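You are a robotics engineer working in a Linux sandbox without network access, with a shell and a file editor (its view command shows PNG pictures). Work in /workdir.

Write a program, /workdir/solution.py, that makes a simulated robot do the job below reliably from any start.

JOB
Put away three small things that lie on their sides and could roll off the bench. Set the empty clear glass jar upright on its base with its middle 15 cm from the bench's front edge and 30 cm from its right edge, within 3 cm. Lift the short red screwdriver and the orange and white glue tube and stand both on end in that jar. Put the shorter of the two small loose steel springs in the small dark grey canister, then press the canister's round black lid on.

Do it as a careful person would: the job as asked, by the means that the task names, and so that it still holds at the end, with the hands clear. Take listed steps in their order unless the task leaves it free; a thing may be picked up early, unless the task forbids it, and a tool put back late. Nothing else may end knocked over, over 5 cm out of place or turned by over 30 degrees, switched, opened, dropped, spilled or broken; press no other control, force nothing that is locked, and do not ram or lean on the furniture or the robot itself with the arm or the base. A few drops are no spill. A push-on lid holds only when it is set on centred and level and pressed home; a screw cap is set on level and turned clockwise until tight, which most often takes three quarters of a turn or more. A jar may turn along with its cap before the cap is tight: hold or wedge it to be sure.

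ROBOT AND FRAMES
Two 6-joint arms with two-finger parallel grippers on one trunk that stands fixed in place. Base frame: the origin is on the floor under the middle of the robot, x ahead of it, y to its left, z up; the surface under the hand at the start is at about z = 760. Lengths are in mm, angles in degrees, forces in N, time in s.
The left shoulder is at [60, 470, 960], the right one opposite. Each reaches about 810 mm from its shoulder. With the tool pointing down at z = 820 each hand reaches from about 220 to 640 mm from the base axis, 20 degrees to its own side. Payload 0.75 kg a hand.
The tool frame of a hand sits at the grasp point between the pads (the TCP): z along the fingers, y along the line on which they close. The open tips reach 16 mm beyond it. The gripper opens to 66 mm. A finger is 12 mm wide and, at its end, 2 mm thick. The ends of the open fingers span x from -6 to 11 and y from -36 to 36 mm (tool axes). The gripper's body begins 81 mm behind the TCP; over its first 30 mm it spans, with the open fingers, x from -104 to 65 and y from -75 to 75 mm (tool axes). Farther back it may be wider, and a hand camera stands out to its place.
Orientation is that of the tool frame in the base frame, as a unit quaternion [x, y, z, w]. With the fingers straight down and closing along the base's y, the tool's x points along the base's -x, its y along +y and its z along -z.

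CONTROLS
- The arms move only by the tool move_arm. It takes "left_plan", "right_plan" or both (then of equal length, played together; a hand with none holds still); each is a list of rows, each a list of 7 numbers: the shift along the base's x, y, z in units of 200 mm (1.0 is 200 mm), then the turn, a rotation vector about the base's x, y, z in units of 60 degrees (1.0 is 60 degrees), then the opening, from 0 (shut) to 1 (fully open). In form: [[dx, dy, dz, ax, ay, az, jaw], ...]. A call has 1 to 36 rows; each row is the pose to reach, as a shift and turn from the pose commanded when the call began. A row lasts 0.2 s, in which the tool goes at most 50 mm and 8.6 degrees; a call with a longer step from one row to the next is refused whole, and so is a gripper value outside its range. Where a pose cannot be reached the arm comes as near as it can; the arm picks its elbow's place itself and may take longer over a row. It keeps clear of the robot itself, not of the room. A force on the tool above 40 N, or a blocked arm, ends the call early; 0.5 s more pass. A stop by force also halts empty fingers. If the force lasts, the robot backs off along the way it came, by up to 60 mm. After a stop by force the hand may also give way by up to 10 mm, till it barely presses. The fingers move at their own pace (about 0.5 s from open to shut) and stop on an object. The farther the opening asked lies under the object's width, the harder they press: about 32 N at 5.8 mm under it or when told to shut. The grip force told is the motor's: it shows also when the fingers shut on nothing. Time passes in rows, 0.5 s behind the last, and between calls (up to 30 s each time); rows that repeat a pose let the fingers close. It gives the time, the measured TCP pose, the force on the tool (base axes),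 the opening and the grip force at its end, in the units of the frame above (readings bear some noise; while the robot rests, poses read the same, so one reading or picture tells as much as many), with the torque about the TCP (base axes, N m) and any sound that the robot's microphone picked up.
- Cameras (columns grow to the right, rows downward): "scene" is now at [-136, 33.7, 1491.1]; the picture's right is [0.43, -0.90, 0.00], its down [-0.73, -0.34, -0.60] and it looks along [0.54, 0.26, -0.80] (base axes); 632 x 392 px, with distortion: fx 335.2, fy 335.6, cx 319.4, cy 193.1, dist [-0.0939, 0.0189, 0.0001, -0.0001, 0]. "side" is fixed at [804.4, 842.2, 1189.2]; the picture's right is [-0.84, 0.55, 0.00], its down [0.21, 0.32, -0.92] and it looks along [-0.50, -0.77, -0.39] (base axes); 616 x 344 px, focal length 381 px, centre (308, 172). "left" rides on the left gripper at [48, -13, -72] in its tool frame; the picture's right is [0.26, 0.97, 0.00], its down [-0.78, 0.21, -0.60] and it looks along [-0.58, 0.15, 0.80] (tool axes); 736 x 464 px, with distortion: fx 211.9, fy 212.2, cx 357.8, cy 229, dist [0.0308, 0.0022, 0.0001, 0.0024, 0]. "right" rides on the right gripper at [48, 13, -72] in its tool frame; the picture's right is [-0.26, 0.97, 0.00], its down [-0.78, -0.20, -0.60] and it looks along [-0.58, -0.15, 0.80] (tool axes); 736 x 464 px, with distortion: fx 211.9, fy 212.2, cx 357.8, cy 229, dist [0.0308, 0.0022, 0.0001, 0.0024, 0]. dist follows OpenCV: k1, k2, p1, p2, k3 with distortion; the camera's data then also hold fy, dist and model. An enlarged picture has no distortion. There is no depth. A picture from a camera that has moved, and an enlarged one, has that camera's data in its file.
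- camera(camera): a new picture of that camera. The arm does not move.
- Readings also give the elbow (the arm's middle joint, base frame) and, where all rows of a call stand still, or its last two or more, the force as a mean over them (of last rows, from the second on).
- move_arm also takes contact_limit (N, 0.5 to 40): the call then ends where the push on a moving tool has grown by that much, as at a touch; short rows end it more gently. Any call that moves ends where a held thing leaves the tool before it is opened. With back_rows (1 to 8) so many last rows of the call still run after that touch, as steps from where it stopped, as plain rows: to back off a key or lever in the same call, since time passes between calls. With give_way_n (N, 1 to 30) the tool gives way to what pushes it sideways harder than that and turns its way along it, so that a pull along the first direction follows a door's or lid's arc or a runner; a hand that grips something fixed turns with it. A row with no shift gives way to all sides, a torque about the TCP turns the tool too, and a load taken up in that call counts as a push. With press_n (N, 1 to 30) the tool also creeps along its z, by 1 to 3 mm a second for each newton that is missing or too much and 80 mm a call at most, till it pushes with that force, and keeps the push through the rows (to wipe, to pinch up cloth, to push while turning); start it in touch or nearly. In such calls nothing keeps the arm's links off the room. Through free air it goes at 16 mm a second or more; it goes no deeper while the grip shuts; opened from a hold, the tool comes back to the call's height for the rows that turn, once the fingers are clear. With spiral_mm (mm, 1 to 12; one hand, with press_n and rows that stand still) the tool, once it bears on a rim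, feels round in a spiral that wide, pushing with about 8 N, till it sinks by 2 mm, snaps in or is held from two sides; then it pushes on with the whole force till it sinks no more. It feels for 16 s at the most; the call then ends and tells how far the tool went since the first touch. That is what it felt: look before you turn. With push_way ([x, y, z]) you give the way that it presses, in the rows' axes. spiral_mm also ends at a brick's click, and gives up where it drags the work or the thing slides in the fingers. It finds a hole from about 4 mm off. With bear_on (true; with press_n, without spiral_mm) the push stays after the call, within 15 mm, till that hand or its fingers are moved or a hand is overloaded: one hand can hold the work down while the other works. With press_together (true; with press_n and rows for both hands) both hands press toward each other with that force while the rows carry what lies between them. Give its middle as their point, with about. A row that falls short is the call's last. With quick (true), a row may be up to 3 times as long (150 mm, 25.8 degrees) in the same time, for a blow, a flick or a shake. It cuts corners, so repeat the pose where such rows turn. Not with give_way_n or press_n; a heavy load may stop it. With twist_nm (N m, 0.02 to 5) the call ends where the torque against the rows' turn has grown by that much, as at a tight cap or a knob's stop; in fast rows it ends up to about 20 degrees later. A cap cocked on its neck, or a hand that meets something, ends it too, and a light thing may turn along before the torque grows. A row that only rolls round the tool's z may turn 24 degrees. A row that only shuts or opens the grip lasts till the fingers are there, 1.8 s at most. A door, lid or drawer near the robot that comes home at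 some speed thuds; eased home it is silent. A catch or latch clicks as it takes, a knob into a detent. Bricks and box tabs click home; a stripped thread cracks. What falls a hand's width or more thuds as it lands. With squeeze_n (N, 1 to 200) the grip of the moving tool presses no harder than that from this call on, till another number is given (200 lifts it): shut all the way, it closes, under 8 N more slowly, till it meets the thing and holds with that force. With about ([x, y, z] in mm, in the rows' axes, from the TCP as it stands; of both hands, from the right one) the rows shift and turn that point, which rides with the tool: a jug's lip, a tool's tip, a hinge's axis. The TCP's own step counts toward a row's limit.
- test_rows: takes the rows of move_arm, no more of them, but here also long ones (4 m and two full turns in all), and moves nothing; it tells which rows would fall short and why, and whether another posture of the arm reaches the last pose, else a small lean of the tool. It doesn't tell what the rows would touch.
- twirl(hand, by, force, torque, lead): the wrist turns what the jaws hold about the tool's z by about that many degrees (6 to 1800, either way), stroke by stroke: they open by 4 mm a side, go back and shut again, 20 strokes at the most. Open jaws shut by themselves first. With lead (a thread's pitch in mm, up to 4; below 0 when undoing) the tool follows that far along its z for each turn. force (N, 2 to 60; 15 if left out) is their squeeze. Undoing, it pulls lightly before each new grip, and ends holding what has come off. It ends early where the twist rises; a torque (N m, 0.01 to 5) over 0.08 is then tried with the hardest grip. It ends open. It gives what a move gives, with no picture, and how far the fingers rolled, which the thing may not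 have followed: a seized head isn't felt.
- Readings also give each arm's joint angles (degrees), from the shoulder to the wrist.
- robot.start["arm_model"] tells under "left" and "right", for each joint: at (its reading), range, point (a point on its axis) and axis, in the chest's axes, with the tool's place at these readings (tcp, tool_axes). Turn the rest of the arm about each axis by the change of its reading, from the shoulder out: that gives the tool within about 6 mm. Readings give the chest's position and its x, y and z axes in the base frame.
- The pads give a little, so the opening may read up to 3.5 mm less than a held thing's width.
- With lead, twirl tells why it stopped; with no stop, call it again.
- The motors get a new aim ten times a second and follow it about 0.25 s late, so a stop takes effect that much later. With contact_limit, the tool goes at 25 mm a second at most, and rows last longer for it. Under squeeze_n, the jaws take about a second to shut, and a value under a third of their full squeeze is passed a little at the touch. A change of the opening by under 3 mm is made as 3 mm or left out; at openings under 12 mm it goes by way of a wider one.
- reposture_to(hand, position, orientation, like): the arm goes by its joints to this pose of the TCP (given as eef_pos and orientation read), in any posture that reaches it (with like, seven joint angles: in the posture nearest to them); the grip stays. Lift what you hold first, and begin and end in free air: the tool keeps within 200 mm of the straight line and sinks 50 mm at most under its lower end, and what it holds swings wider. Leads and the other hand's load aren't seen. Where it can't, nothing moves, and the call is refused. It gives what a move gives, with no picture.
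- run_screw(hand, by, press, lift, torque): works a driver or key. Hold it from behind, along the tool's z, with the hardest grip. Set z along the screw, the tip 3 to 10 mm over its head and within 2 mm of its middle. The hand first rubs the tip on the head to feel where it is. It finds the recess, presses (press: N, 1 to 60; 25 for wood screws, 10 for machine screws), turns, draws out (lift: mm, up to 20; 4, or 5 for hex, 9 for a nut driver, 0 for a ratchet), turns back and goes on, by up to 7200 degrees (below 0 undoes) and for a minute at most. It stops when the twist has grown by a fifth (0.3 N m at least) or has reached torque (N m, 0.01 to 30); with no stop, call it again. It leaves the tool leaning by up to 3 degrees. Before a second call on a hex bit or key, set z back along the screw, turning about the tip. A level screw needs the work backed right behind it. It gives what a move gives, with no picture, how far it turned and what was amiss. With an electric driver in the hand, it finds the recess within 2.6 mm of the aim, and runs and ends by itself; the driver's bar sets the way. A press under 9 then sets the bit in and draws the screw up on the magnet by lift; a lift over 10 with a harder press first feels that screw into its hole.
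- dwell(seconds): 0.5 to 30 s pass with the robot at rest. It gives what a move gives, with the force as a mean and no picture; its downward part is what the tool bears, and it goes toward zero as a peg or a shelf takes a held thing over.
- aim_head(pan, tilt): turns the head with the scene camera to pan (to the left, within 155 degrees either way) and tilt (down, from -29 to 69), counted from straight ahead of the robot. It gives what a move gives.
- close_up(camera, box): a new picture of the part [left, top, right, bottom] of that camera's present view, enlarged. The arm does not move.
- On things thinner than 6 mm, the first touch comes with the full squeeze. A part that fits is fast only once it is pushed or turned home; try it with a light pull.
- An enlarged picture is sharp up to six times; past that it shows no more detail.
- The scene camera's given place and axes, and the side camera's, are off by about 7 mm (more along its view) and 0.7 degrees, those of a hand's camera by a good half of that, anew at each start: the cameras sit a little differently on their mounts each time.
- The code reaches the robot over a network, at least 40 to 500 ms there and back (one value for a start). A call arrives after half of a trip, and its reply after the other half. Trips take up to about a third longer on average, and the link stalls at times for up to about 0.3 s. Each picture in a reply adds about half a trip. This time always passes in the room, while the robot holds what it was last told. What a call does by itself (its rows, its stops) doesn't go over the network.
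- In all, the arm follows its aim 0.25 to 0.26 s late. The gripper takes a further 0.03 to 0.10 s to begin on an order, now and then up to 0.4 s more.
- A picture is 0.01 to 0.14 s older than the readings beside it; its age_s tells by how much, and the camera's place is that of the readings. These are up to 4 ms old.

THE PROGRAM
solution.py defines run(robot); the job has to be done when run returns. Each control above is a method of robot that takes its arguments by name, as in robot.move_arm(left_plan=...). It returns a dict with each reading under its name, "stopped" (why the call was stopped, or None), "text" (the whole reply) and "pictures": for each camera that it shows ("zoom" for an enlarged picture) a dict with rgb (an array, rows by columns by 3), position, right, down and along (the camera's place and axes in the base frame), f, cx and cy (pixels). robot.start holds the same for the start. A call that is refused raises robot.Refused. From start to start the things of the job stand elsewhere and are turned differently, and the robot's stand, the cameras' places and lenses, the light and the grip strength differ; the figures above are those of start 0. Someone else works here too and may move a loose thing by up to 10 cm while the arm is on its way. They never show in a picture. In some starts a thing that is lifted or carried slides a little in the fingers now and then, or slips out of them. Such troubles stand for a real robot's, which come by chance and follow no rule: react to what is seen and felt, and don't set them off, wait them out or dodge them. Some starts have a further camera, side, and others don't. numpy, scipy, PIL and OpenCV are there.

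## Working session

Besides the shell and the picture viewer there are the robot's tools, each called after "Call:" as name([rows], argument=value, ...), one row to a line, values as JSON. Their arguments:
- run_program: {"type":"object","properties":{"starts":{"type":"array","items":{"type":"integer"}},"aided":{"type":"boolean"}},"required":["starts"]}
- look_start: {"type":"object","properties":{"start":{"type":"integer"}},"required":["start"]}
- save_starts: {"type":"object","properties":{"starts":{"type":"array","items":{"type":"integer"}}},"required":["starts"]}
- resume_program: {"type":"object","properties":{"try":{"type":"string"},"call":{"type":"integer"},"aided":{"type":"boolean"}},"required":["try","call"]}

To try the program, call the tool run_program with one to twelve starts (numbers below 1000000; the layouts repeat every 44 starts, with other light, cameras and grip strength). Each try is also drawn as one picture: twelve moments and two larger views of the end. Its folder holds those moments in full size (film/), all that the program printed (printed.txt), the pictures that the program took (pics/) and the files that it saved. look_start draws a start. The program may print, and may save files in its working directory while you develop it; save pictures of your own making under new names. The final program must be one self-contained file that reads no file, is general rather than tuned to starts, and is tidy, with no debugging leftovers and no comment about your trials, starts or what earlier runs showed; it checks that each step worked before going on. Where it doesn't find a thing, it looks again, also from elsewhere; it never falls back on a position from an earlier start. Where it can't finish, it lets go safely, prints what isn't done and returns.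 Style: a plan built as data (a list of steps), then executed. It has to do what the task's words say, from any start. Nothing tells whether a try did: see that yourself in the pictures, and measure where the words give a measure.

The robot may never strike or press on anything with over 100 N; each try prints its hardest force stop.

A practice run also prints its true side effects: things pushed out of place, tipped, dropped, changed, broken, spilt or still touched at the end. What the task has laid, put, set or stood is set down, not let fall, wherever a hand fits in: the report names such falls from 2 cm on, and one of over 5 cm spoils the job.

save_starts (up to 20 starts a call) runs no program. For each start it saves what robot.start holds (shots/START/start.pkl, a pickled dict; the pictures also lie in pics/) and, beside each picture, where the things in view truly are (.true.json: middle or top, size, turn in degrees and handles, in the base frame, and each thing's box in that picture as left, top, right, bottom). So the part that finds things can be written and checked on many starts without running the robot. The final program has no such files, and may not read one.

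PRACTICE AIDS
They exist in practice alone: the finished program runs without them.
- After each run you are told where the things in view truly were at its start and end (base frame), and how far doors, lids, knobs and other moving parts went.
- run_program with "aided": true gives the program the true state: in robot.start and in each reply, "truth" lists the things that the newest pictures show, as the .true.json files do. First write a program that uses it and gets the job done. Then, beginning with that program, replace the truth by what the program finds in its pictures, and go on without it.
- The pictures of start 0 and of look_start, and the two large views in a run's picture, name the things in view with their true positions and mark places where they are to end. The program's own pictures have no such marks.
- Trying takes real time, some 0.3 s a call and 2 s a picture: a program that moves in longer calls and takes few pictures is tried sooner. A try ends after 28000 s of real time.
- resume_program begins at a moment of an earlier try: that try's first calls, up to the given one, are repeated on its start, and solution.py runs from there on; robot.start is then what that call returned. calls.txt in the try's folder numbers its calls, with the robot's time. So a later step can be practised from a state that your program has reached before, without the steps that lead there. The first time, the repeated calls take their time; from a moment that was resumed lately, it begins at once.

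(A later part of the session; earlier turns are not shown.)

```bash
cd /workdir && cat src/f_hands.py
```

```text
# ---------------------------------------------------------------- moving among things

class Unreachable(Trouble):
    """No pose for a step is within reach and clear of obstacles."""


def raised(tool, height):
    return shifted(tool, UP * max(height - tool[2, 3], 0))


def backed(tool, by):
    return shifted(tool, -by * tool[:3, 2])


def angle_between(one, other):
    return np.degrees(np.linalg.norm(difference(one, other)[1]))


def lowest(tool, points):
    return apply(tool, points.reshape(-1, 3))[:, 2].min()


class Load:
    """A held thing: its middle and axis in the tool frame."""

    def __init__(self, thing, tool):
        self.thing = thing
        self.middle, self.axis = apply(inverse(tool), thing.middle), thing.axis @ tool[:3, :3]

    def follow(self, tool):
        self.thing.middle, self.thing.axis = apply(tool, self.middle), tool[:3, :3] @ self.axis

    def points(self):
        local = copy.copy(self.thing)
        local.middle, local.axis = self.middle, self.axis
        return local.rim_points()

    @property
    def held_at(self):
        """How far from the thing's lower end the fingertips are."""
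        return (PADS - self.middle) @ self.axis + self.thing.length / 2

    def upright(self, heading, foot, tilt=0.0):
        """The tool pose that has the thing upright, or tilted, with its lower end at a point."""
        rotation = facing(heading, tilt + np.degrees(np.arctan2(-self.axis[0], -self.axis[2])))
        return pose(rotation, foot - rotation @ (self.middle - self.axis * self.thing.length / 2))


class Hands:
    """Moves the hands clear of obstacles and keeps track of the things."""

    def __init__(self, robot):
        self.body = Body(robot)
        self.arms = list(self.body.arms.values())
        self.things = things()
        self.bench = self.views = None

    def other(self, arm):
        return next(one for one in self.arms if one is not arm)

    def holder(self, thing):
        return next((arm for arm in self.arms if arm.load and arm.load.thing is thing), None)

    def free_arms(self):
        return [arm for arm in self.arms if not arm.load]

    def heading(self, arm, point):
        return heading_of(point - arm.points[0])

    def clearance(self, points, but=None):
        """From each point to the clutter and to the things that rest on the bench."""
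        return np.min([self.bench.distance(points)] + [
            thing.distance(points) for thing in self.things.values()
            if thing.known and thing is not but and not self.holder(thing)], 0)

    def distance(self, points):
        return min(self.clearance(points).min(), points[:, 2].min() - TABLE)

    def bare_spots(self, radius):
        """(cost, point) for places on the front part of the bench with that much room round them."""
        places = np.array(list(itertools.product(range(80, 260, 25), range(70, 400, 25))))
        points = np.array([self.bench.at(back, left, 2) for back, left in places])
        return [(max(70 - room, 0) / 4 + max(130 - back, 0) / 10, point - 2 * UP)
                for (back, _), point, room in zip(places, points, self.clearance(points)) if room > radius]

    def room(self, arm, tool, joints):
        """The room round the hand and the forearm; the fingers need less of it, their ends none."""
        roots = fingers(24).reshape(-1, 3)
        elbow, _, wrist = arm.chain(joints)[1][2:5]
        return min(self.distance(apply(tool, np.concatenate(HAND))),
                   self.distance(apply(tool, roots[roots[:, 2] < -30])) + 8,
                   self.bench.distance(np.linspace(wrist, elbow, 10)).min() - 30)

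    def strain(self, arm, tool):
        """How bad a pose is: 0 if it is well within reach and clear of obstacles."""
        joints = arm.posture(tool)
        if joints is None:
            return np.inf
        return (max(32 - arm.room(joints), 0) ** 2 / 10
                + max(20 - self.room(arm, tool, joints), 0) ** 2 / 5)

    def easiest(self, options, what, limit=90):
        """Of options (cost, [(arm, pose), ...], choice), the choice with least cost and strain."""
        best, least = None, limit
        for cost, poses, choice in sorted(options, key=lambda option: option[0]):
            for arm, tool in poses:
                cost += self.strain(arm, tool) if cost < least else 0
            if cost < least:
                best, least = choice, cost
                seen = poses  #dev
        self.note(what, 'cost', round(least, 1), best is not None and [(a.name, self.angles(t), round(a.room(a.posture(t))), round(self.room(a, t, a.posture(t)))) for a, t in seen])  #dev
        if best is None:
            raise Unreachable(f'no hand can {what}')
        return best

    # ---- moving

    def check_load(self, arm):
        if arm.load:
            thing = arm.load.thing
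            arm.load.follow(arm.pose)
            if arm.gap < 1.5:
                self.note('LOST', thing.name, arm.gap, arm.pose[:3, 3], self.true(thing))  #dev
                arm.load, thing.known = None, False
                raise Trouble(f'the {thing.name} slipped out of the fingers')

    def move(self, arm, *targets, **options):
        """Move through free air."""
        stopped = self.body.go(arm, *targets, **options)
        if stopped:
            self.note('STOPPED', stopped)  #dev
            self.body.call('dwell', seconds=1.5)
        self.check_load(arm)
        if stopped:
            raise Trouble(f'the {arm.name} hand was {stopped}')

    def settle(self, arm, target, within=1.0):
        """Move to a pose and correct until the fingertips are there."""
        bias = arm.bias.copy()
        for count in range(6):
            self.move(arm, target, stride=20)
            miss = np.linalg.norm(apply(target, PADS) - apply(arm.pose, PADS))
            if miss < within + 0.15 * count:
                break
            if miss > 5 and count > 1:
                arm.bias = bias
                raise Trouble(f'something is in the way of the {arm.name} hand')
        self.note('  settle', count + 1, round(miss, 1))  #dev

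    def travel(self, arm, target):
        """Go to a pose over whatever stands in the way."""
        hanging = np.r_[fingers(arm.gap)[:, 0], arm.load.points() if arm.load else [PADS]]
        ways = []
        for height in (0, 880, 930, 990, 1060):
            way = [raised(arm.pose, height), raised(target, height), target]
            try:
                path = self.body.route(arm, way, 15)
            except Trouble:
                continue
            tools = [(arm.correction(joints) @ told, joints) for told, joints in path]
            rooms = [min(self.room(arm, tool, joints), self.distance(apply(tool, hanging)))
                     for tool, joints in tools]
            shortfall = min(30, rooms[0], rooms[-1]) - min(rooms)
            ways.append((max(shortfall, 3), height, way, min(rooms)))
            if shortfall <= 3:
                break
        if not ways or min(ways)[3] < 2:
            raise Unreachable(f'the {arm.name} hand has no free way')
        way = min(ways)[2]
        self.move(arm, *[tool for tool, last in zip(way, [arm.pose] + way)
                         if np.abs(tool - last).max() > 0.01] or [target])

    def park(self, arm):
        if np.linalg.norm(arm.pose[:3, 3] - PARK[arm.name][:3, 3]) > 60:
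            self.travel(arm, PARK[arm.name])

    def bring(self, arm, target):
        """Send the other hand out of the way and go to a pose."""
        self.park(self.other(arm))
        self.travel(arm, target)

    def rise(self, arm, height, stride=15):
        """Go straight up by a height, or by as much of it as the arm reaches."""
        for share in (1, 0.75, 0.5, 0.25):
            target = shifted(arm.pose, UP * height * share)
            if arm.posture(target) is not None:
                return self.move(arm, target, stride=stride)

    def touch_down(self, arm, tool, beyond):
        """Lower the hand a little beyond a pose; returns how far over that pose it came to rest."""
        self.body.go(arm, shifted(tool, -UP * beyond), stride=5, free=False)
        self.check_load(arm)
        self.note('down', difference(arm.pose, tool)[0], arm.force, self.body.reply['stopped'] or '')  #dev
        return arm.pose[2, 3] - tool[2, 3]

    # ---- looking

    def pictures(self, thing, cameras, radius=None):
        """Enlarged pictures of a thing; whatever else a hand holds may hide it."""
        views = [self.body.zoom(camera, thing.middle, radius or thing.extent + 12) for camera in cameras]
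        for view, arm in itertools.product(views, self.arms):
            if arm.load and arm.load.thing is not thing:
                view.hide(arm.load.thing.rim_points(), 2.0)
        return views

    def refit(self, thing, arm, doubt=1.0):
        """Update a resting thing's place from a hand's picture; False if it is not there."""
        views = self.pictures(thing, [arm.name])
        middle, axis, score = fit_resting(thing, views, thing.middle, thing.axis)
        self.note('refit', thing.name, round(score, 2), 'by', middle - thing.middle, 'vs truth', self.off(thing, middle, axis), views, thing, middle, axis)  #dev
        thing.known = score >= thing.sure * doubt
        if thing.known and thing.twin:
            twin = max(fit_resting(thing.twin, views, middle + axis * by, axis)[2] for by in (-8, 8))
            self.note('  twin', round(twin, 2))  #dev
            thing.known = score > twin
        if thing.known:
            thing.middle, thing.axis = middle, axis
        return thing.known

    def sight(self, arm, thing, tool):
        """The cost of looking at a thing from a pose: it should show whole and from straight above."""
        view = self.body.eye(arm.name, tool)
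        for points in [*fingers(arm.gap), *([arm.load.points()] if arm.load else [])]:
            view.hide(apply(tool, points), 3.0)
        hidden = 1 - view.shows(thing.rim_points(), 12).mean()
        return 60 * hidden + 10 * np.linalg.norm(unit(view.place - thing.middle)[:2])

    def look_from_above(self, thing, height=130):
        """Bring a free hand's camera over the place where a thing is thought to be."""
        options = []
        for arm, pitch, turn, ahead, higher in itertools.product(
                self.free_arms(), (-15, 0, 20, 40), (0, -45, 45), (40, 0, -50), (0, 50)):
            heading = self.heading(arm, thing.middle) + turn
            tool = pads_at(facing(heading, pitch),
                           np.r_[thing.middle[:2], TABLE + height + higher] + ahead * flat(heading))
            away = np.linalg.norm(tool[:3, 3] - arm.pose[:3, 3])
            options.append((self.sight(arm, thing, tool) + abs(turn) / 30 + higher / 20 + away / 200,
                            [(arm, tool)], (arm, tool)))
        arm, tool = self.easiest(options, f'look at the {thing.name}')
        self.bring(arm, tool)
        return arm

    def spot(self, thing, views, near=None):
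        """Find a thing on the bench, or near a point; doubtful places are looked at from close by."""
        low, high = self.bench.at(0, 0), self.bench.at(Bench.DEPTH, Bench.WIDTH)
        if near is not None:
            low, high = np.maximum(low, near - 170), np.minimum(high, near + 170)
        thing.known, thing.base, before = False, TABLE, thing.middle
        found = [place for place in search(thing, views, *np.c_[low, high][:2])
                 if self.bench.holds(place[0])]
        self.note('spot', thing.name, [(m[:2].round().tolist(), round(float(s), 2)) for m, _, s in found[:3]], self.true(thing))  #dev
        scores = [score for _, _, score in found] + [0, 0]
        plain = not thing.afar and scores[0] > max(0.4, scores[1] + 0.1)
        for thing.middle, thing.axis, score in found[:8 if thing.afar else 3]:
            with contextlib.suppress(Unreachable):
                if plain or score > 0.2 and self.refit(thing, self.look_from_above(thing), 1.3):
                    thing.known = True
                    return True
        thing.middle = before
        return False

    def glance(self, thing):
        """Pictures of the bench round the place where a thing last was."""
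        point = np.r_[thing.middle[:2], TABLE]
        views = []
        for x, y in ((0, 0), (-90, 0), (0, 90), (70, 0), (0, -90), (-110, -80), (-110, 80)):
            options = [(pitch / 10 + 30 * bool(arm.load) + np.linalg.norm(point - arm.pose[:3, 3]) / 100,
                        [(arm, tool)], (arm, tool))
                       for arm, pitch in itertools.product(self.arms, (0, 20, 40))
                       for tool in [pads_at(facing(self.heading(arm, point), pitch), point + [x, y, 200])]]
            with contextlib.suppress(Unreachable):
                arm, tool = self.easiest(options, 'look round', 70)
                self.bring(arm, tool)
                views.append(self.body.look(arm.name))
                if arm.load:
                    views[-1].hide(arm.load.thing.rim_points(), 2.0)
        return views + [self.body.zoom('scene', point, 170)]

    def locate(self, thing):
        """Find a thing whose place is not known: round where it last was, then on the whole bench."""
        if thing.known:
            return
        if thing.middle is None:
            self.spot(thing, self.views)
        else:
            self.spot(thing, self.glance(thing), thing.middle)
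        if not thing.known:
            for arm in self.arms:
                self.park(arm)
            self.views = survey(self.body)
            if not self.spot(thing, self.views):
                raise Trouble(f'the {thing.name} was not found')

    def home_in(self, thing, choose, heights):
        """Approach a resting thing along the fingers and look at it anew at each height.

        choose() gives the arm and its pose at the thing; the last estimate of both is returned.
        """
        over = lambda tool, height: backed(tool, -height / tool[2, 2])
        for _ in range(4):
            self.locate(thing)
            arm, tool = choose()
            relative, start = inverse(thing.frame) @ tool, thing.middle
            self.bring(arm, over(tool, heights[0]))
            for height in heights:
                if height != heights[0]:
                    self.settle(arm, over(thing.frame @ relative, height), 2.0)
                if not self.refit(thing, arm) or np.linalg.norm(thing.middle - start) > 12:
                    self.move(arm, over(tool, heights[0]))
                    break
            else:
                return arm, thing.frame @ relative
        raise Trouble(f'the {thing.name} did not stay in sight')

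    def bring_over(self, arm, vessel, choose):
        """Bring the load over a vessel, look at both and return the pose that choose() then gives."""
        self.locate(vessel)
        tool = choose()
        for _ in range(5):
            ahead, height = -unit(tool[:3, 0] * [1, 1, 0]), self.headroom(arm, vessel, tool) + 15
            places = [shifted(tool, UP * height + ahead * by) for by in range(-90, 61, 10)]
            self.bring(arm, self.easiest([(self.sight(arm, vessel, place), [(arm, place)], place)
                                          for place in places], f'look at the {vessel.name}', 200))
            self.inspect(arm, arm.name, 'scene')
            there = self.refit(vessel, arm)
            self.locate(vessel)
            last, tool = tool, choose()
            if there and np.linalg.norm(difference(tool, last)[0]) < 14 and angle_between(tool, last) < 16:
                return tool
        raise Trouble(f'the {vessel.name} did not stay in sight')

    def contents(self, vessel):
        return [thing for thing in self.things.values() if thing.vessel is vessel]

    def headroom(self, arm, vessel, tool):
        """How far over a pose the load is just clear of a vessel and what stands in it."""
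        top = max(thing.at(thing.length)[2] for thing in [vessel] + self.contents(vessel))
        return top + 8 - lowest(tool, arm.load.points())

    # ---- holding

    def grip(self, arm, thing, width, force, centred=True):
        """Close the fingers on a thing that is this wide between them."""
        for _ in range(3):
            gap = self.body.jaws(arm, 0, squeeze_n=force)
            if not self.body.reply['stopped']:
                break
        self.note('grip', thing.name, 'gap', gap, 'of', round(width, 1), self.body.reply[arm.name + '_finger_force'], 'force', arm.force)  #dev
        if not max(width - 4.5, width / 4, 1.8) < gap < width + 3:
            self.body.jaws(arm, width + 8)
            raise Trouble(f'the fingers did not close on the {thing.name}')
        arm.load, thing.vessel, thing.base = Load(thing, arm.pose), None, TABLE
        if centred:
            arm.load.middle[1], arm.load.axis = 0, unit(arm.load.axis * [1, 0, 1])

    def release(self, arm, by):
        arm.load = None
        self.body.jaws(arm, arm.gap + by)

    def inspect(self, arm, *cameras):
        """Find out from enlarged pictures how a held thing lies in the fingers."""
        load, tool, thing = arm.load, arm.pose, arm.load.thing
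        views = self.pictures(thing, cameras)
        pivot = load.middle + load.axis * (load.axis @ (PADS - load.middle))
        ways = np.array([load.axis, np.cross([0, 1, 0], load.axis), [0, 1, 0]])

        def place(numbers):
            turns = Rotation.from_rotvec(numbers[:, 3:] * [0, 1, 0])
            middles = pivot + turns.apply(load.middle - pivot + numbers[:, :3] @ ways)
            return apply(tool, middles), turns.apply(load.axis) @ tool[:3, :3].T

        steps, spreads = np.array([1, 0.7, 0.5, 2.5 / thing.length]), np.array([2.5, 1.5, 1.5, 0.07])
        middle, axis, score = fit_closely(thing, views, place, steps, spreads)
        self.note('inspect', thing.name, round(score, 2), ways @ ((middle - thing.middle) @ tool[:3, :3]), round(np.degrees(np.cross(thing.axis, axis) @ tool[:3, 1]), 1), 'gap', arm.gap, 'vs truth', self.off(thing, middle, axis), views, thing, middle, axis)  #dev
        if score >= 0.6 * thing.sure:
            thing.middle, thing.axis = middle, axis
            arm.load = Load(thing, tool)
```

```bash
cd /workdir && cat src/g_job.py
```

```text
# ---------------------------------------------------------------- the job

JAR_PLACE = (150, 300)  # from the bench's front edge and right edge
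FLOOR = 4  # of the jar and of the canister, over the bench
LID_SEAT = 45.3  # height of the closed lid's lower edge over the bench

# How a lying thing goes into a vessel.
Errand = collections.namedtuple('Errand', [
    'thing', 'vessel',
    'picks',    # places along its axis at which it is picked up, to be tried in turn
    'hold',     # the place along its axis at which the second hand takes it
    'force',    # of the grip
    'aside',    # how far from the vessel's middle it is stood
    'depth',    # how far the fingers may go into the vessel
    'opening',  # by how much they open there
    'stiff'])   # the cost of each degree by which the hand leans there


class Job(Hands):
    """The steps of the job, and the tests of whether each is done."""
    reviewed = False

    # ---- bench

    def bench_known(self):
        return self.bench is not None

    def look_over_bench(self):
        for arm in reversed(self.arms):
            self.body.go(arm, PARK[arm.name])
        self.body.call('aim_head', pan=15, tilt=50)
        self.views = survey(self.body)
        found = calibrate(self.body, self.views)
        self.map_bench()
        touches = [self.feel_bench(arm) for arm in self.arms]
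        adjust(self.body, self.views, found, 0.008, [touch for touch in touches if touch])
        self.map_bench()

    def map_bench(self):
        self.bench = Bench(self.views)
        for name in ('jar', 'canister', 'lid', 'screwdriver', 'tube'):
            thing = self.things[name]
            if self.spot(thing, self.views) and not thing.lying:
                self.bench.forget(thing.middle, thing.radius + 18)

    def feel_bench(self, arm):
        """Rest the shut fingers lightly on a bare part of the bench; returns the readings there."""
        options = [(cost + pitch / 5, [(arm, tool)], tool)
                   for (cost, spot), pitch in itertools.product(self.bare_spots(40), (0, 15))
                   for tool in [pads_at(facing(self.heading(arm, spot), pitch), spot)]]
        tool = self.easiest(options, 'touch the bench')
        self.body.jaws(arm, 0)
        self.bring(arm, shifted(tool, UP * 60))
        self.move(arm, shifted(tool, UP * 9), stride=20)
        self.body.press(arm, 3)
        touch, miss = (arm, arm.joints, arm.told), lowest(arm.pose, fingers(0)) - TABLE
        self.note('touch', arm.name, round(miss, 1), arm.force)  #dev
        self.rise(arm, 70)
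        return touch if abs(miss) < 8 else None

    # ---- jar

    def jar_placed(self):
        jar = self.things['jar']
        return (jar.known and not self.holder(jar)
                and np.linalg.norm((jar.middle - self.bench.at(*JAR_PLACE))[:2]) < 20)

    def jar_goal(self):
        """The jar's place, edged away from a canister that stands close by."""
        goal, canister = self.bench.at(*JAR_PLACE, self.things['jar'].length / 2), self.things['canister']
        if canister.known:
            away = (goal - canister.middle) * [1, 1, 0]
            goal = goal + unit(away) * np.clip(90 - np.linalg.norm(away), 0, 10)
        return goal

    def pinch_wall(self, arm, middle, turn, pitch, side):
        """The pose that has one finger inside the jar and one outside."""
        jar, depth, heading = self.things['jar'], 15, self.heading(arm, middle) + turn
        rotation = facing(heading, pitch)
        ahead = flat(heading) * depth / 2 * np.tan(np.radians(pitch))
        return pads_at(rotation, middle + side * (jar.radius - 1.5) * rotation[:, 1] + ahead
                       + UP * (jar.length / 2 - depth))

    def place_jar(self):
        jar, goal, turns, at_goal = self.things['jar'], self.jar_goal(), (0, -25, 25), None

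        def choose():
            nonlocal at_goal
            options = []
            for arm, pitch, side, first, last in itertools.product(
                    self.free_arms(), range(0, 41, 5), (-1, 1), turns, turns):
                start = self.pinch_wall(arm, jar.middle, first, pitch, side)
                end = self.pinch_wall(arm, goal, last, pitch, side)
                options.append((pitch / 5 + abs(first) / 10 + abs(last) / 10 + self.crowding(jar, start, 20),
                                [(arm, start), (arm, end)], (arm, start, end)))
            arm, start, at_goal = self.easiest(options, 'carry the jar')
            self.body.jaws(arm, 20)
            return arm, start

        self.locate(jar)
        if self.jar_placed():
            return
        arm, tool = self.home_in(jar, choose, (75,))
        self.settle(arm, shifted(tool, UP * 28), 2)
        self.settle(arm, tool, 2)
        self.grip(arm, jar, 4, 200, centred=False)
        self.carry_low(arm, at_goal)
        self.touch_down(arm, at_goal, 1.5)
        self.release(arm, 14)
        self.rise(arm, 30)
        self.move(arm, backed(arm.pose, 60))
        self.refit(jar, arm)
        for thing in self.contents(jar):
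            self.look_into(jar, thing, arm)

    def carry_low(self, arm, target):
        """Carry the jar just over the bench, round or if need be over other things."""
        start, rim = arm.pose, arm.load.points()
        aside = unit(np.cross(UP, target[:3, 3] - start[:3, 3]))
        for thing in self.contents(arm.load.thing):
            thing.known = False
        options = []
        for lift, bend in itertools.product((18, 70), (0, -30, 30, -60, 60, -100, 100)):
            way = [start, shifted(blend(start, target, 0.5), aside * bend), target]
            way = [shifted(tool, UP * lift) for tool in way]
            room = min(self.clearance(apply(blend(a, b, share), rim)).min()
                       for a, b in zip(way, way[1:]) for share in np.linspace(0, 1, 12))
            options.append((lift / 5 + abs(bend) / 20 + max(16 - room, 0) ** 2 / 4,
                            [(arm, tool) for tool in way], way))
        way = self.easiest(options, 'find a way for the jar')
        self.move(arm, way[0], stride=10)
        self.move(arm, *way[1:], stride=20)
        self.settle(arm, shifted(target, UP * 8), 3)

    # ---- picking up and putting down

    def grasps(self, arm, thing, s):
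        """Options for taking a lying thing from above, its lower end towards the hand's camera."""
        heading, point = heading_of(thing.axis), thing.at(s)
        ends = fingers(thing.grip_width(s) + 7)[:, :4].reshape(-1, 3) - PADS
        for pitch, roll in itertools.product(range(-35, 36, 5), range(-21, 22, 7)):
            rotation = rot(flat(heading) * np.radians(roll)) @ facing(heading, pitch)
            depth = min((point[2] + (ends @ rotation[2]).min() - TABLE - 0.5) / -rotation[2, 2], 6.0)
            if depth > 1.2:
                tool = pads_at(rotation, point + rotation[:, 2] * depth)
                yield ((pitch - 10) ** 2 / 80 + roll ** 2 / 30 + 3 * max(3.5 - depth, 0) ** 2,
                       [(arm, tool)], (arm, tool))

    def pick_lying(self, arms, thing, errand):
        """Pick a thing up with whichever of these hands finds it easiest; returns that one."""
        s = errand.picks[thing.misses % len(errand.picks)]
        width = thing.grip_width(s)

        def choose():
            options = [option for arm in arms for option in self.grasps(arm, thing, s)]
            arm, tool = self.easiest(options, f'take the {thing.name}')
            self.body.jaws(arm, 50)
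            return arm, tool

        arm, tool = self.home_in(thing, choose, (80, 35))
        self.body.jaws(arm, width + 7)
        self.settle(arm, shifted(tool, UP * (width + 2)), 0.9)
        self.take_from_bench(arm, thing, tool, width, errand.force)
        return arm

    def take_from_bench(self, arm, thing, tool, width, force):
        """Go down to a pose, to a touch if the fingers end near the bench, grip and lift."""
        grazing = lowest(tool, fingers(arm.gap)) < TABLE + 2
        thing.misses += 1
        short = self.touch_down(arm, tool, 2.0 if grazing else 0.0)
        if short > 3.5:
            raise Trouble(f'the fingers did not get down beside the {thing.name}')
        self.grip(arm, thing, width, force)
        thing.misses -= 1
        self.rise(arm, 70)

    def lay_down(self, arm, taker=None):
        """Set the load down as flat as can be on a bare spot, within easy reach of a taker if given."""
        load, thing, options = arm.load, arm.load.thing, []
        rise = thing.lying[1] if thing.lying else np.pi / 2
        level = np.degrees(rise + np.arctan2(load.axis[2], -load.axis[0]))
        pitches = {level, *np.clip(level, [-40, -20], [40, 20])} if not taker else [level]
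        points = np.r_[load.points(), fingers(arm.gap + 5)[:, :4].reshape(-1, 3)]
        for (cost, spot), turn, roll, pitch in itertools.product(
                self.bare_spots(thing.extent + 12), (0, -30, 30, -60, 60),
                (0, -10, 10, -20, 20) if thing.lying else [0], pitches):
            heading = self.heading(taker or arm, spot) + turn
            rotation = rot(flat(heading) * np.radians(roll)) @ facing(heading, pitch)
            tool = pose(rotation, spot - rotation @ load.middle)
            tool = shifted(tool, UP * (TABLE - lowest(tool, points)))
            drop = lowest(tool, load.points()) - TABLE
            poses = [(arm, tool)] + ([(taker, pads_at(facing(heading, 10), spot))] if taker else [])
            options.append((cost + abs(turn) / 15 + abs(roll) / 4 + abs(pitch - level) / 2 + 4 * drop, poses, tool))
        tool = self.easiest(options, f'set the {thing.name} down', 150)
        self.bring(arm, shifted(tool, UP * 70))
        self.settle(arm, shifted(tool, UP * 10), 2)
        self.touch_down(arm, tool, 0.5)
        self.release(arm, 6)
        self.body.call('dwell', seconds=1.5)
        self.rise(arm, 70, stride=12)
        thing.middle, thing.axis = thing.resting(*thing.middle[:2], np.radians(heading_of(thing.axis)))

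    # ---- screwdriver, tube and spring

    def stowed(self, errand):
        return self.things[errand.thing].vessel is self.things[errand.vessel]

    def stow(self, errand):
        """One hand picks the thing up; the other takes its upper end and lowers it into its vessel."""
        thing, vessel = self.things[errand.thing], self.things[errand.vessel]
        if not self.holder(thing):
            self.locate(thing)
        self.locate(vessel)
        arm = self.holder(thing)
        if not arm or arm.load.held_at < (errand.hold + max(errand.picks)) / 2:
            taker, lean = self.choose_taker(thing, vessel, errand)
            giver = self.other(taker)
            if not arm and not self.can_take(giver, thing, errand):
                arm = self.pick_lying(self.arms, thing, errand)
            if arm is taker:
                self.lay_down(taker, giver)
            if not giver.load:
                self.pick_lying([giver], thing, errand)
            arm = self.hand_over(giver, errand, lean)
        self.lower_into(arm, vessel, errand)

    def can_take(self, arm, thing, errand):
        with contextlib.suppress(Unreachable):
            return bool(self.easiest(self.grasps(arm, thing, errand.picks[0]), f'take the {thing.name}', 40))
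        return False

    def choose_taker(self, thing, vessel, errand):
        """The hand that is to lower the thing into its vessel, and its lean there."""
        options, holder = [], self.holder(thing)
        for arm in self.arms:
            direct = holder is self.other(arm) if holder else self.can_take(self.other(arm), thing, errand)
            for (cost, heading, foot), lean in itertools.product(self.ways_in(arm, errand), range(12, 46, 3)):
                tool = pads_at(facing(heading, lean), foot + UP * errand.hold)
                tool = raised(tool, tool[2, 3] + self.too_deep(tool, errand))
                options.append((cost + errand.stiff * (lean - 12) + 20 * (not direct), [(arm, tool)], (arm, lean)))
        return self.easiest(options, f'reach into the {vessel.name}', 200)

    def hand_over(self, giver, errand, lean):
        """Pass the load to the other hand, which takes its upper end at an angle of lean to its axis."""
        taker, thing = self.other(giver), giver.load.thing
        tilt = np.degrees(np.arccos(giver.load.axis[2]))
        spread = np.clip(180 + lean - tilt, 112, 150)

        def taking(heading):
            slant = np.degrees(np.arctan2(thing.axis @ flat(heading), thing.axis[2]))
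            return pads_at(facing(heading + 180, spread + tilt - 180 + slant), thing.at(errand.hold))

        options = []
        for back, left, height, turn, share in itertools.product(
                (140, 110, 170), (210, 250, 180), (150, 175), (0, -15, 15), (0, -6, 6)):
            heading = (-90 if giver.name == 'left' else 90) + turn
            tool = pads_at(facing(heading, spread / 2 + share), self.bench.at(back, left, height))
            giver.load.follow(tool)
            cost = abs(turn) / 8 + abs(share) / 4 + (height - 150 + abs(back - 140) + abs(left - 210)) / 30
            options.append((cost, [(giver, tool), (taker, taking(heading))], (tool, heading)))
        giver.load.follow(giver.pose)
        tool, heading = self.easiest(options, f'pass the {thing.name} on')
        self.body.jaws(taker, thing.width(errand.hold) + 16)
        self.bring(giver, tool)
        self.travel(taker, backed(taking(heading), 45))
        for distance, within in ((20, 1.5), (0, 1.0)):
            self.inspect(giver, 'left', 'right', 'scene')
            self.settle(taker, backed(taking(heading), distance), within)
        self.grip(taker, thing, thing.width(errand.hold), errand.force)
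        self.release(giver, 14)
        self.move(giver, backed(giver.pose, 50), stride=15)
        self.check_load(taker)
        self.inspect(taker, 'left', 'right', 'scene')
        return taker

    def crowding(self, vessel, tool, gap, *points):
        """The cost of coming down to a pose too near what stands in a vessel."""
        sections = fingers(gap).reshape(2, -1, 4, 3)
        edges = np.linspace(sections[:, :3], sections[:, 1:4], 4).reshape(-1, 3)
        points = np.concatenate([apply(tool, edges), *points])
        points = np.concatenate([points + UP * height for height in (0, 12, 25, 40)])
        return sum(2 * max(4 - thing.distance(points).min(), 0) ** 2 for thing in self.contents(vessel))

    def ways_in(self, arm, errand):
        """(cost, heading, foot) for the ways in which a hand may stand a thing in its vessel."""
        thing, vessel = copy.copy(self.things[errand.thing]), self.things[errand.vessel]
        usual, floor = self.heading(arm, vessel.middle), vessel.at(FLOOR)
        if not self.contents(vessel):
            return [(abs(turn) / 8, usual + turn, floor - flat(usual + turn) * errand.aside)
                    for turn in (0, -15, 15, -30, 30, -50, 50, -75, 75)]
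        ways = []
        for side, turn in itertools.product(range(0, 360, 10), (0, -30, 30, -90, 90, 180)):
            foot = floor + flat(side) * errand.aside
            thing.middle, thing.axis = foot + UP * thing.length / 2, UP
            tool = pads_at(facing(side + turn, 12), thing.at(errand.hold))
            gap = thing.width(errand.hold) + errand.opening / 2
            room = min(other.distance(thing.middle[None])[0] for other in self.contents(vessel))
            ways.append((self.crowding(vessel, tool, gap, thing.rim_points()) + abs(turn) / 15 - room / 2 + 9,
                         side + turn, foot))
        return sorted(ways, key=lambda way: way[0])[:40]

    def too_deep(self, tool, errand):
        """By how much the fingers at a pose go deeper into the vessel than they may."""
        vessel = self.things[errand.vessel]
        return max(vessel.at(vessel.length)[2] - errand.depth - lowest(tool, fingers(0)), 0)

    def lower_into(self, arm, vessel, errand):
        """Lower the load upright into a vessel, let go, and see that it stays there."""
        thing = arm.load.thing

        def choose():
            options = []
            for (cost, heading, foot), tilt in itertools.product(self.ways_in(arm, errand), (0, 5, 10)):
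                tool = arm.load.upright(heading, foot, tilt)
                tool = shifted(tool, UP * self.too_deep(tool, errand))
                options.append((cost + 4 * tilt + angle_between(tool, arm.pose) / 30, [(arm, tool)], tool))
            return self.easiest(options, f'reach into the {vessel.name}', 200)

        tool = self.bring_over(arm, vessel, choose)
        if not self.jar_placed():
            raise Trouble('the jar has been moved')
        self.settle(arm, shifted(tool, UP * self.headroom(arm, vessel, tool)), 1.0)
        self.settle(arm, shifted(tool, UP * 10), 1.2)
        if self.touch_down(arm, tool, 0.5) > 8:
            raise Trouble(f'the {thing.name} did not go into the {vessel.name}')
        self.body.zoom(arm.name, vessel.middle, 55)  #dev
        self.note('held', self.true(thing), 'vessel', self.true(vessel))  #dev
        self.release(arm, errand.opening)
        if thing.length < vessel.length - errand.depth - FLOOR:
            self.body.jaws(arm, 0)
        self.rise(arm, 80, stride=12)
        self.look_into(vessel, thing, arm)
        self.note('after', self.true(thing), 'vessel', self.true(vessel))  #dev
        if not thing.vessel:
            raise Trouble(f'the {thing.name} did not stay in the {vessel.name}')

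    def look_into(self, vessel, thing, arm):
        """See whether a thing is in a vessel; in the jar it has to stand or lean on its end."""
        self.body.jaws(arm, 50)
        if vessel is self.things['canister']:
            arm = self.look_from_above(vessel, 90)
            self.refit(vessel, arm)
            self.locate(vessel)
            score = glint(self.pictures(vessel, [arm.name])[0], vessel)
            self.note('glint', round(score, 2))  #dev
            thing.known = score > 0.0
            thing.middle, thing.axis = vessel.at(FLOOR + thing.length / 2), UP
        else:
            views = self.pictures(vessel, [arm.name, 'scene'], 65)
            middle, axis, score = fit_on_end(thing, views, vessel.at(FLOOR), thing.at(0))
            self.note('on end', thing.name, round(score, 2), 'vs truth', self.off(thing, middle, axis), views, thing, middle, axis)  #dev
            thing.known = score > 0.1 and np.linalg.norm((middle - vessel.middle)[:2]) < vessel.radius
            if thing.known:
                thing.middle, thing.axis = middle, axis
        thing.vessel = vessel if thing.known else None

    # ---- lid

    def lid_on(self):
        return self.things['lid'].vessel is self.things['canister']

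    def close_canister(self):
        lid, canister = self.things['lid'], self.things['canister']
        self.locate(canister)
        arm = self.holder(lid) or self.pick_lid()

        def choose():
            tools = [arm.load.upright(self.heading(arm, canister.middle) + turn, canister.at(canister.length))
                     for turn in range(-60, 61, 15)]
            return self.easiest([(angle_between(tool, arm.pose) / 15, [(arm, tool)], tool) for tool in tools],
                                'reach the canister', 200)

        tool = self.bring_over(arm, canister, choose)
        self.settle(arm, shifted(tool, UP * 10), 1.5)
        self.settle(arm, shifted(tool, UP * 3), 0.6)
        self.note('before', self.true(lid), 'vessel', self.true(canister))  #dev
        self.body.sounds = ''
        self.touch_down(arm, tool, 2.0)
        self.body.press(arm, 16, spiral_mm=4)
        self.note('pressed', self.body.sounds, self.body.reply['stopped'], difference(arm.pose, tool)[0], self.true(lid), 'vessel', self.true(canister))  #dev
        self.check_load(arm)
        if 'snap' not in self.body.sounds:
            raise Trouble('the lid did not snap on')
        canister.middle = np.r_[lid.middle[:2], canister.middle[2]]
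        lid.vessel, lid.base = canister, TABLE + LID_SEAT
        self.release(arm, 14)
        self.rise(arm, 60)
        self.note('after', self.true(lid), 'vessel', self.true(canister))  #dev

    def pick_lid(self):
        """Take the lid by its sides with a hand that also reaches the canister; returns that hand."""
        lid, canister = self.things['lid'], self.things['canister']

        def holding(arm, place, turn, pitch):
            heading, lean = self.heading(arm, place) + turn, np.radians(pitch)
            corner = FINGER[0, 1] * (UP * np.sin(lean) + flat(heading) * np.cos(lean) * min(pitch / 25, 1))
            return pads_at(facing(heading, pitch), place + corner + UP * 0.5)

        def choose():
            options = []
            for arm, pitch, first, last in itertools.product(
                    self.arms, range(0, 41, 5), (0, -30, 30, -60, 60), (0, -30, 30)):
                start, end = holding(arm, lid.at(0), first, pitch), holding(arm, canister.at(LID_SEAT), last, pitch)
                near = self.clearance(apply(start, fingers(50)[:, :12].reshape(-1, 3)), lid).min()
                options.append((pitch / 3 + abs(first) / 10 + abs(last) / 10 + max(8 - near, 0) ** 2 / 2,
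                                [(arm, start), (arm, end)], (arm, start)))
            arm, start = self.easiest(options, 'bring the lid to the canister')
            self.body.jaws(arm, 50)
            return arm, start

        arm, tool = self.home_in(lid, choose, (80, 30))
        self.settle(arm, shifted(tool, UP * 10), 0.9)
        self.take_from_bench(arm, lid, tool, 2 * lid.radius, 200)
        return arm

    # ---- the end, and trouble

    def was_reviewed(self):
        return self.reviewed

    def review(self):
        """Look at the result once more; what is amiss then counts as not done."""
        jar, lid = self.things['jar'], self.things['lid']
        if not self.refit(lid, self.look_from_above(lid)):
            lid.vessel, self.things['canister'].known = None, False
        arm = self.look_from_above(jar, 150)
        if self.refit(jar, arm):
            for thing in self.contents(jar):
                self.look_into(jar, thing, arm)
        self.reviewed = True

    def back_off(self):
        """Bring both hands out into free air; a jar is first set down where it is."""
        jar = self.things['jar']
        for arm in sorted(self.arms, key=lambda arm: arm.load is not None):
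            with contextlib.suppress(Trouble):
                if self.holder(jar) is arm:
                    self.touch_down(arm, shifted(arm.pose, -UP * (jar.at(0)[2] - TABLE)), 1.5)
                    self.release(arm, 14)
                if not arm.load and np.linalg.norm(arm.pose[:3, 3] - self.other(arm).pose[:3, 3]) < 120:
                    self.move(arm, backed(arm.pose, 60), stride=15)
                elif arm.pose[2, 3] < TABLE + 170:
                    self.rise(arm, TABLE + 180 - arm.pose[2, 3], stride=12)

    def finish(self):
        """Set down whatever is still held and take the hands away."""
        for arm in self.arms if self.bench else ():
            with contextlib.suppress(Trouble):
                if arm.load:
                    self.lay_down(arm)
                self.park(arm)


SCREWDRIVER = Errand('screwdriver', 'jar', picks=(42, 44, 39), hold=67, force=200,
                     aside=11.5, depth=25, opening=14, stiff=0.4)
TUBE = Errand('tube', 'jar', picks=(20, 18, 24), hold=47, force=20,
              aside=14, depth=25, opening=6, stiff=1.5)
SPRING = Errand('spring', 'canister', picks=(6, 7, 5), hold=20.5, force=15,
                aside=0, depth=5.5, opening=5.5, stiff=0.8)

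Step = collections.namedtuple('Step', 'what action done details')
PLAN = [Step('look over the bench', Job.look_over_bench, Job.bench_known, ()),
        Step('set the jar at its place', Job.place_jar, Job.jar_placed, ()),
        Step('stand the screwdriver in the jar', Job.stow, Job.stowed, (SCREWDRIVER,)),
        Step('stand the glue tube in the jar', Job.stow, Job.stowed, (TUBE,)),
        Step('put the short spring in the canister', Job.stow, Job.stowed, (SPRING,)),
        Step('press the lid on the canister', Job.close_canister, Job.lid_on, ()),
        Step('look over the result', Job.review, Job.was_reviewed, ())]
TRIES = 6


def run(robot):
    """Work on the first step that is not done, until all are or one has had all its tries."""
    job, tries = Job(robot), collections.Counter()
    while True:
        undone = [step for step in PLAN if not step.done(job, *step.details)]
        if not undone or tries[undone[0].what] == TRIES:
            break
        step, job.reviewed = undone[0], False
        tries[step.what] += 1
        job.note('==', step.what)  #dev
        try:
            step.action(job, *step.details)
        except Trouble as trouble:
            print(f'Could not {step.what} at this try: {trouble}.')
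            job.note('TROUBLE', trouble)  #dev
            job.back_off()
    job.finish()
    for step in undone:
        print(f'Not done: {step.what}.')
```

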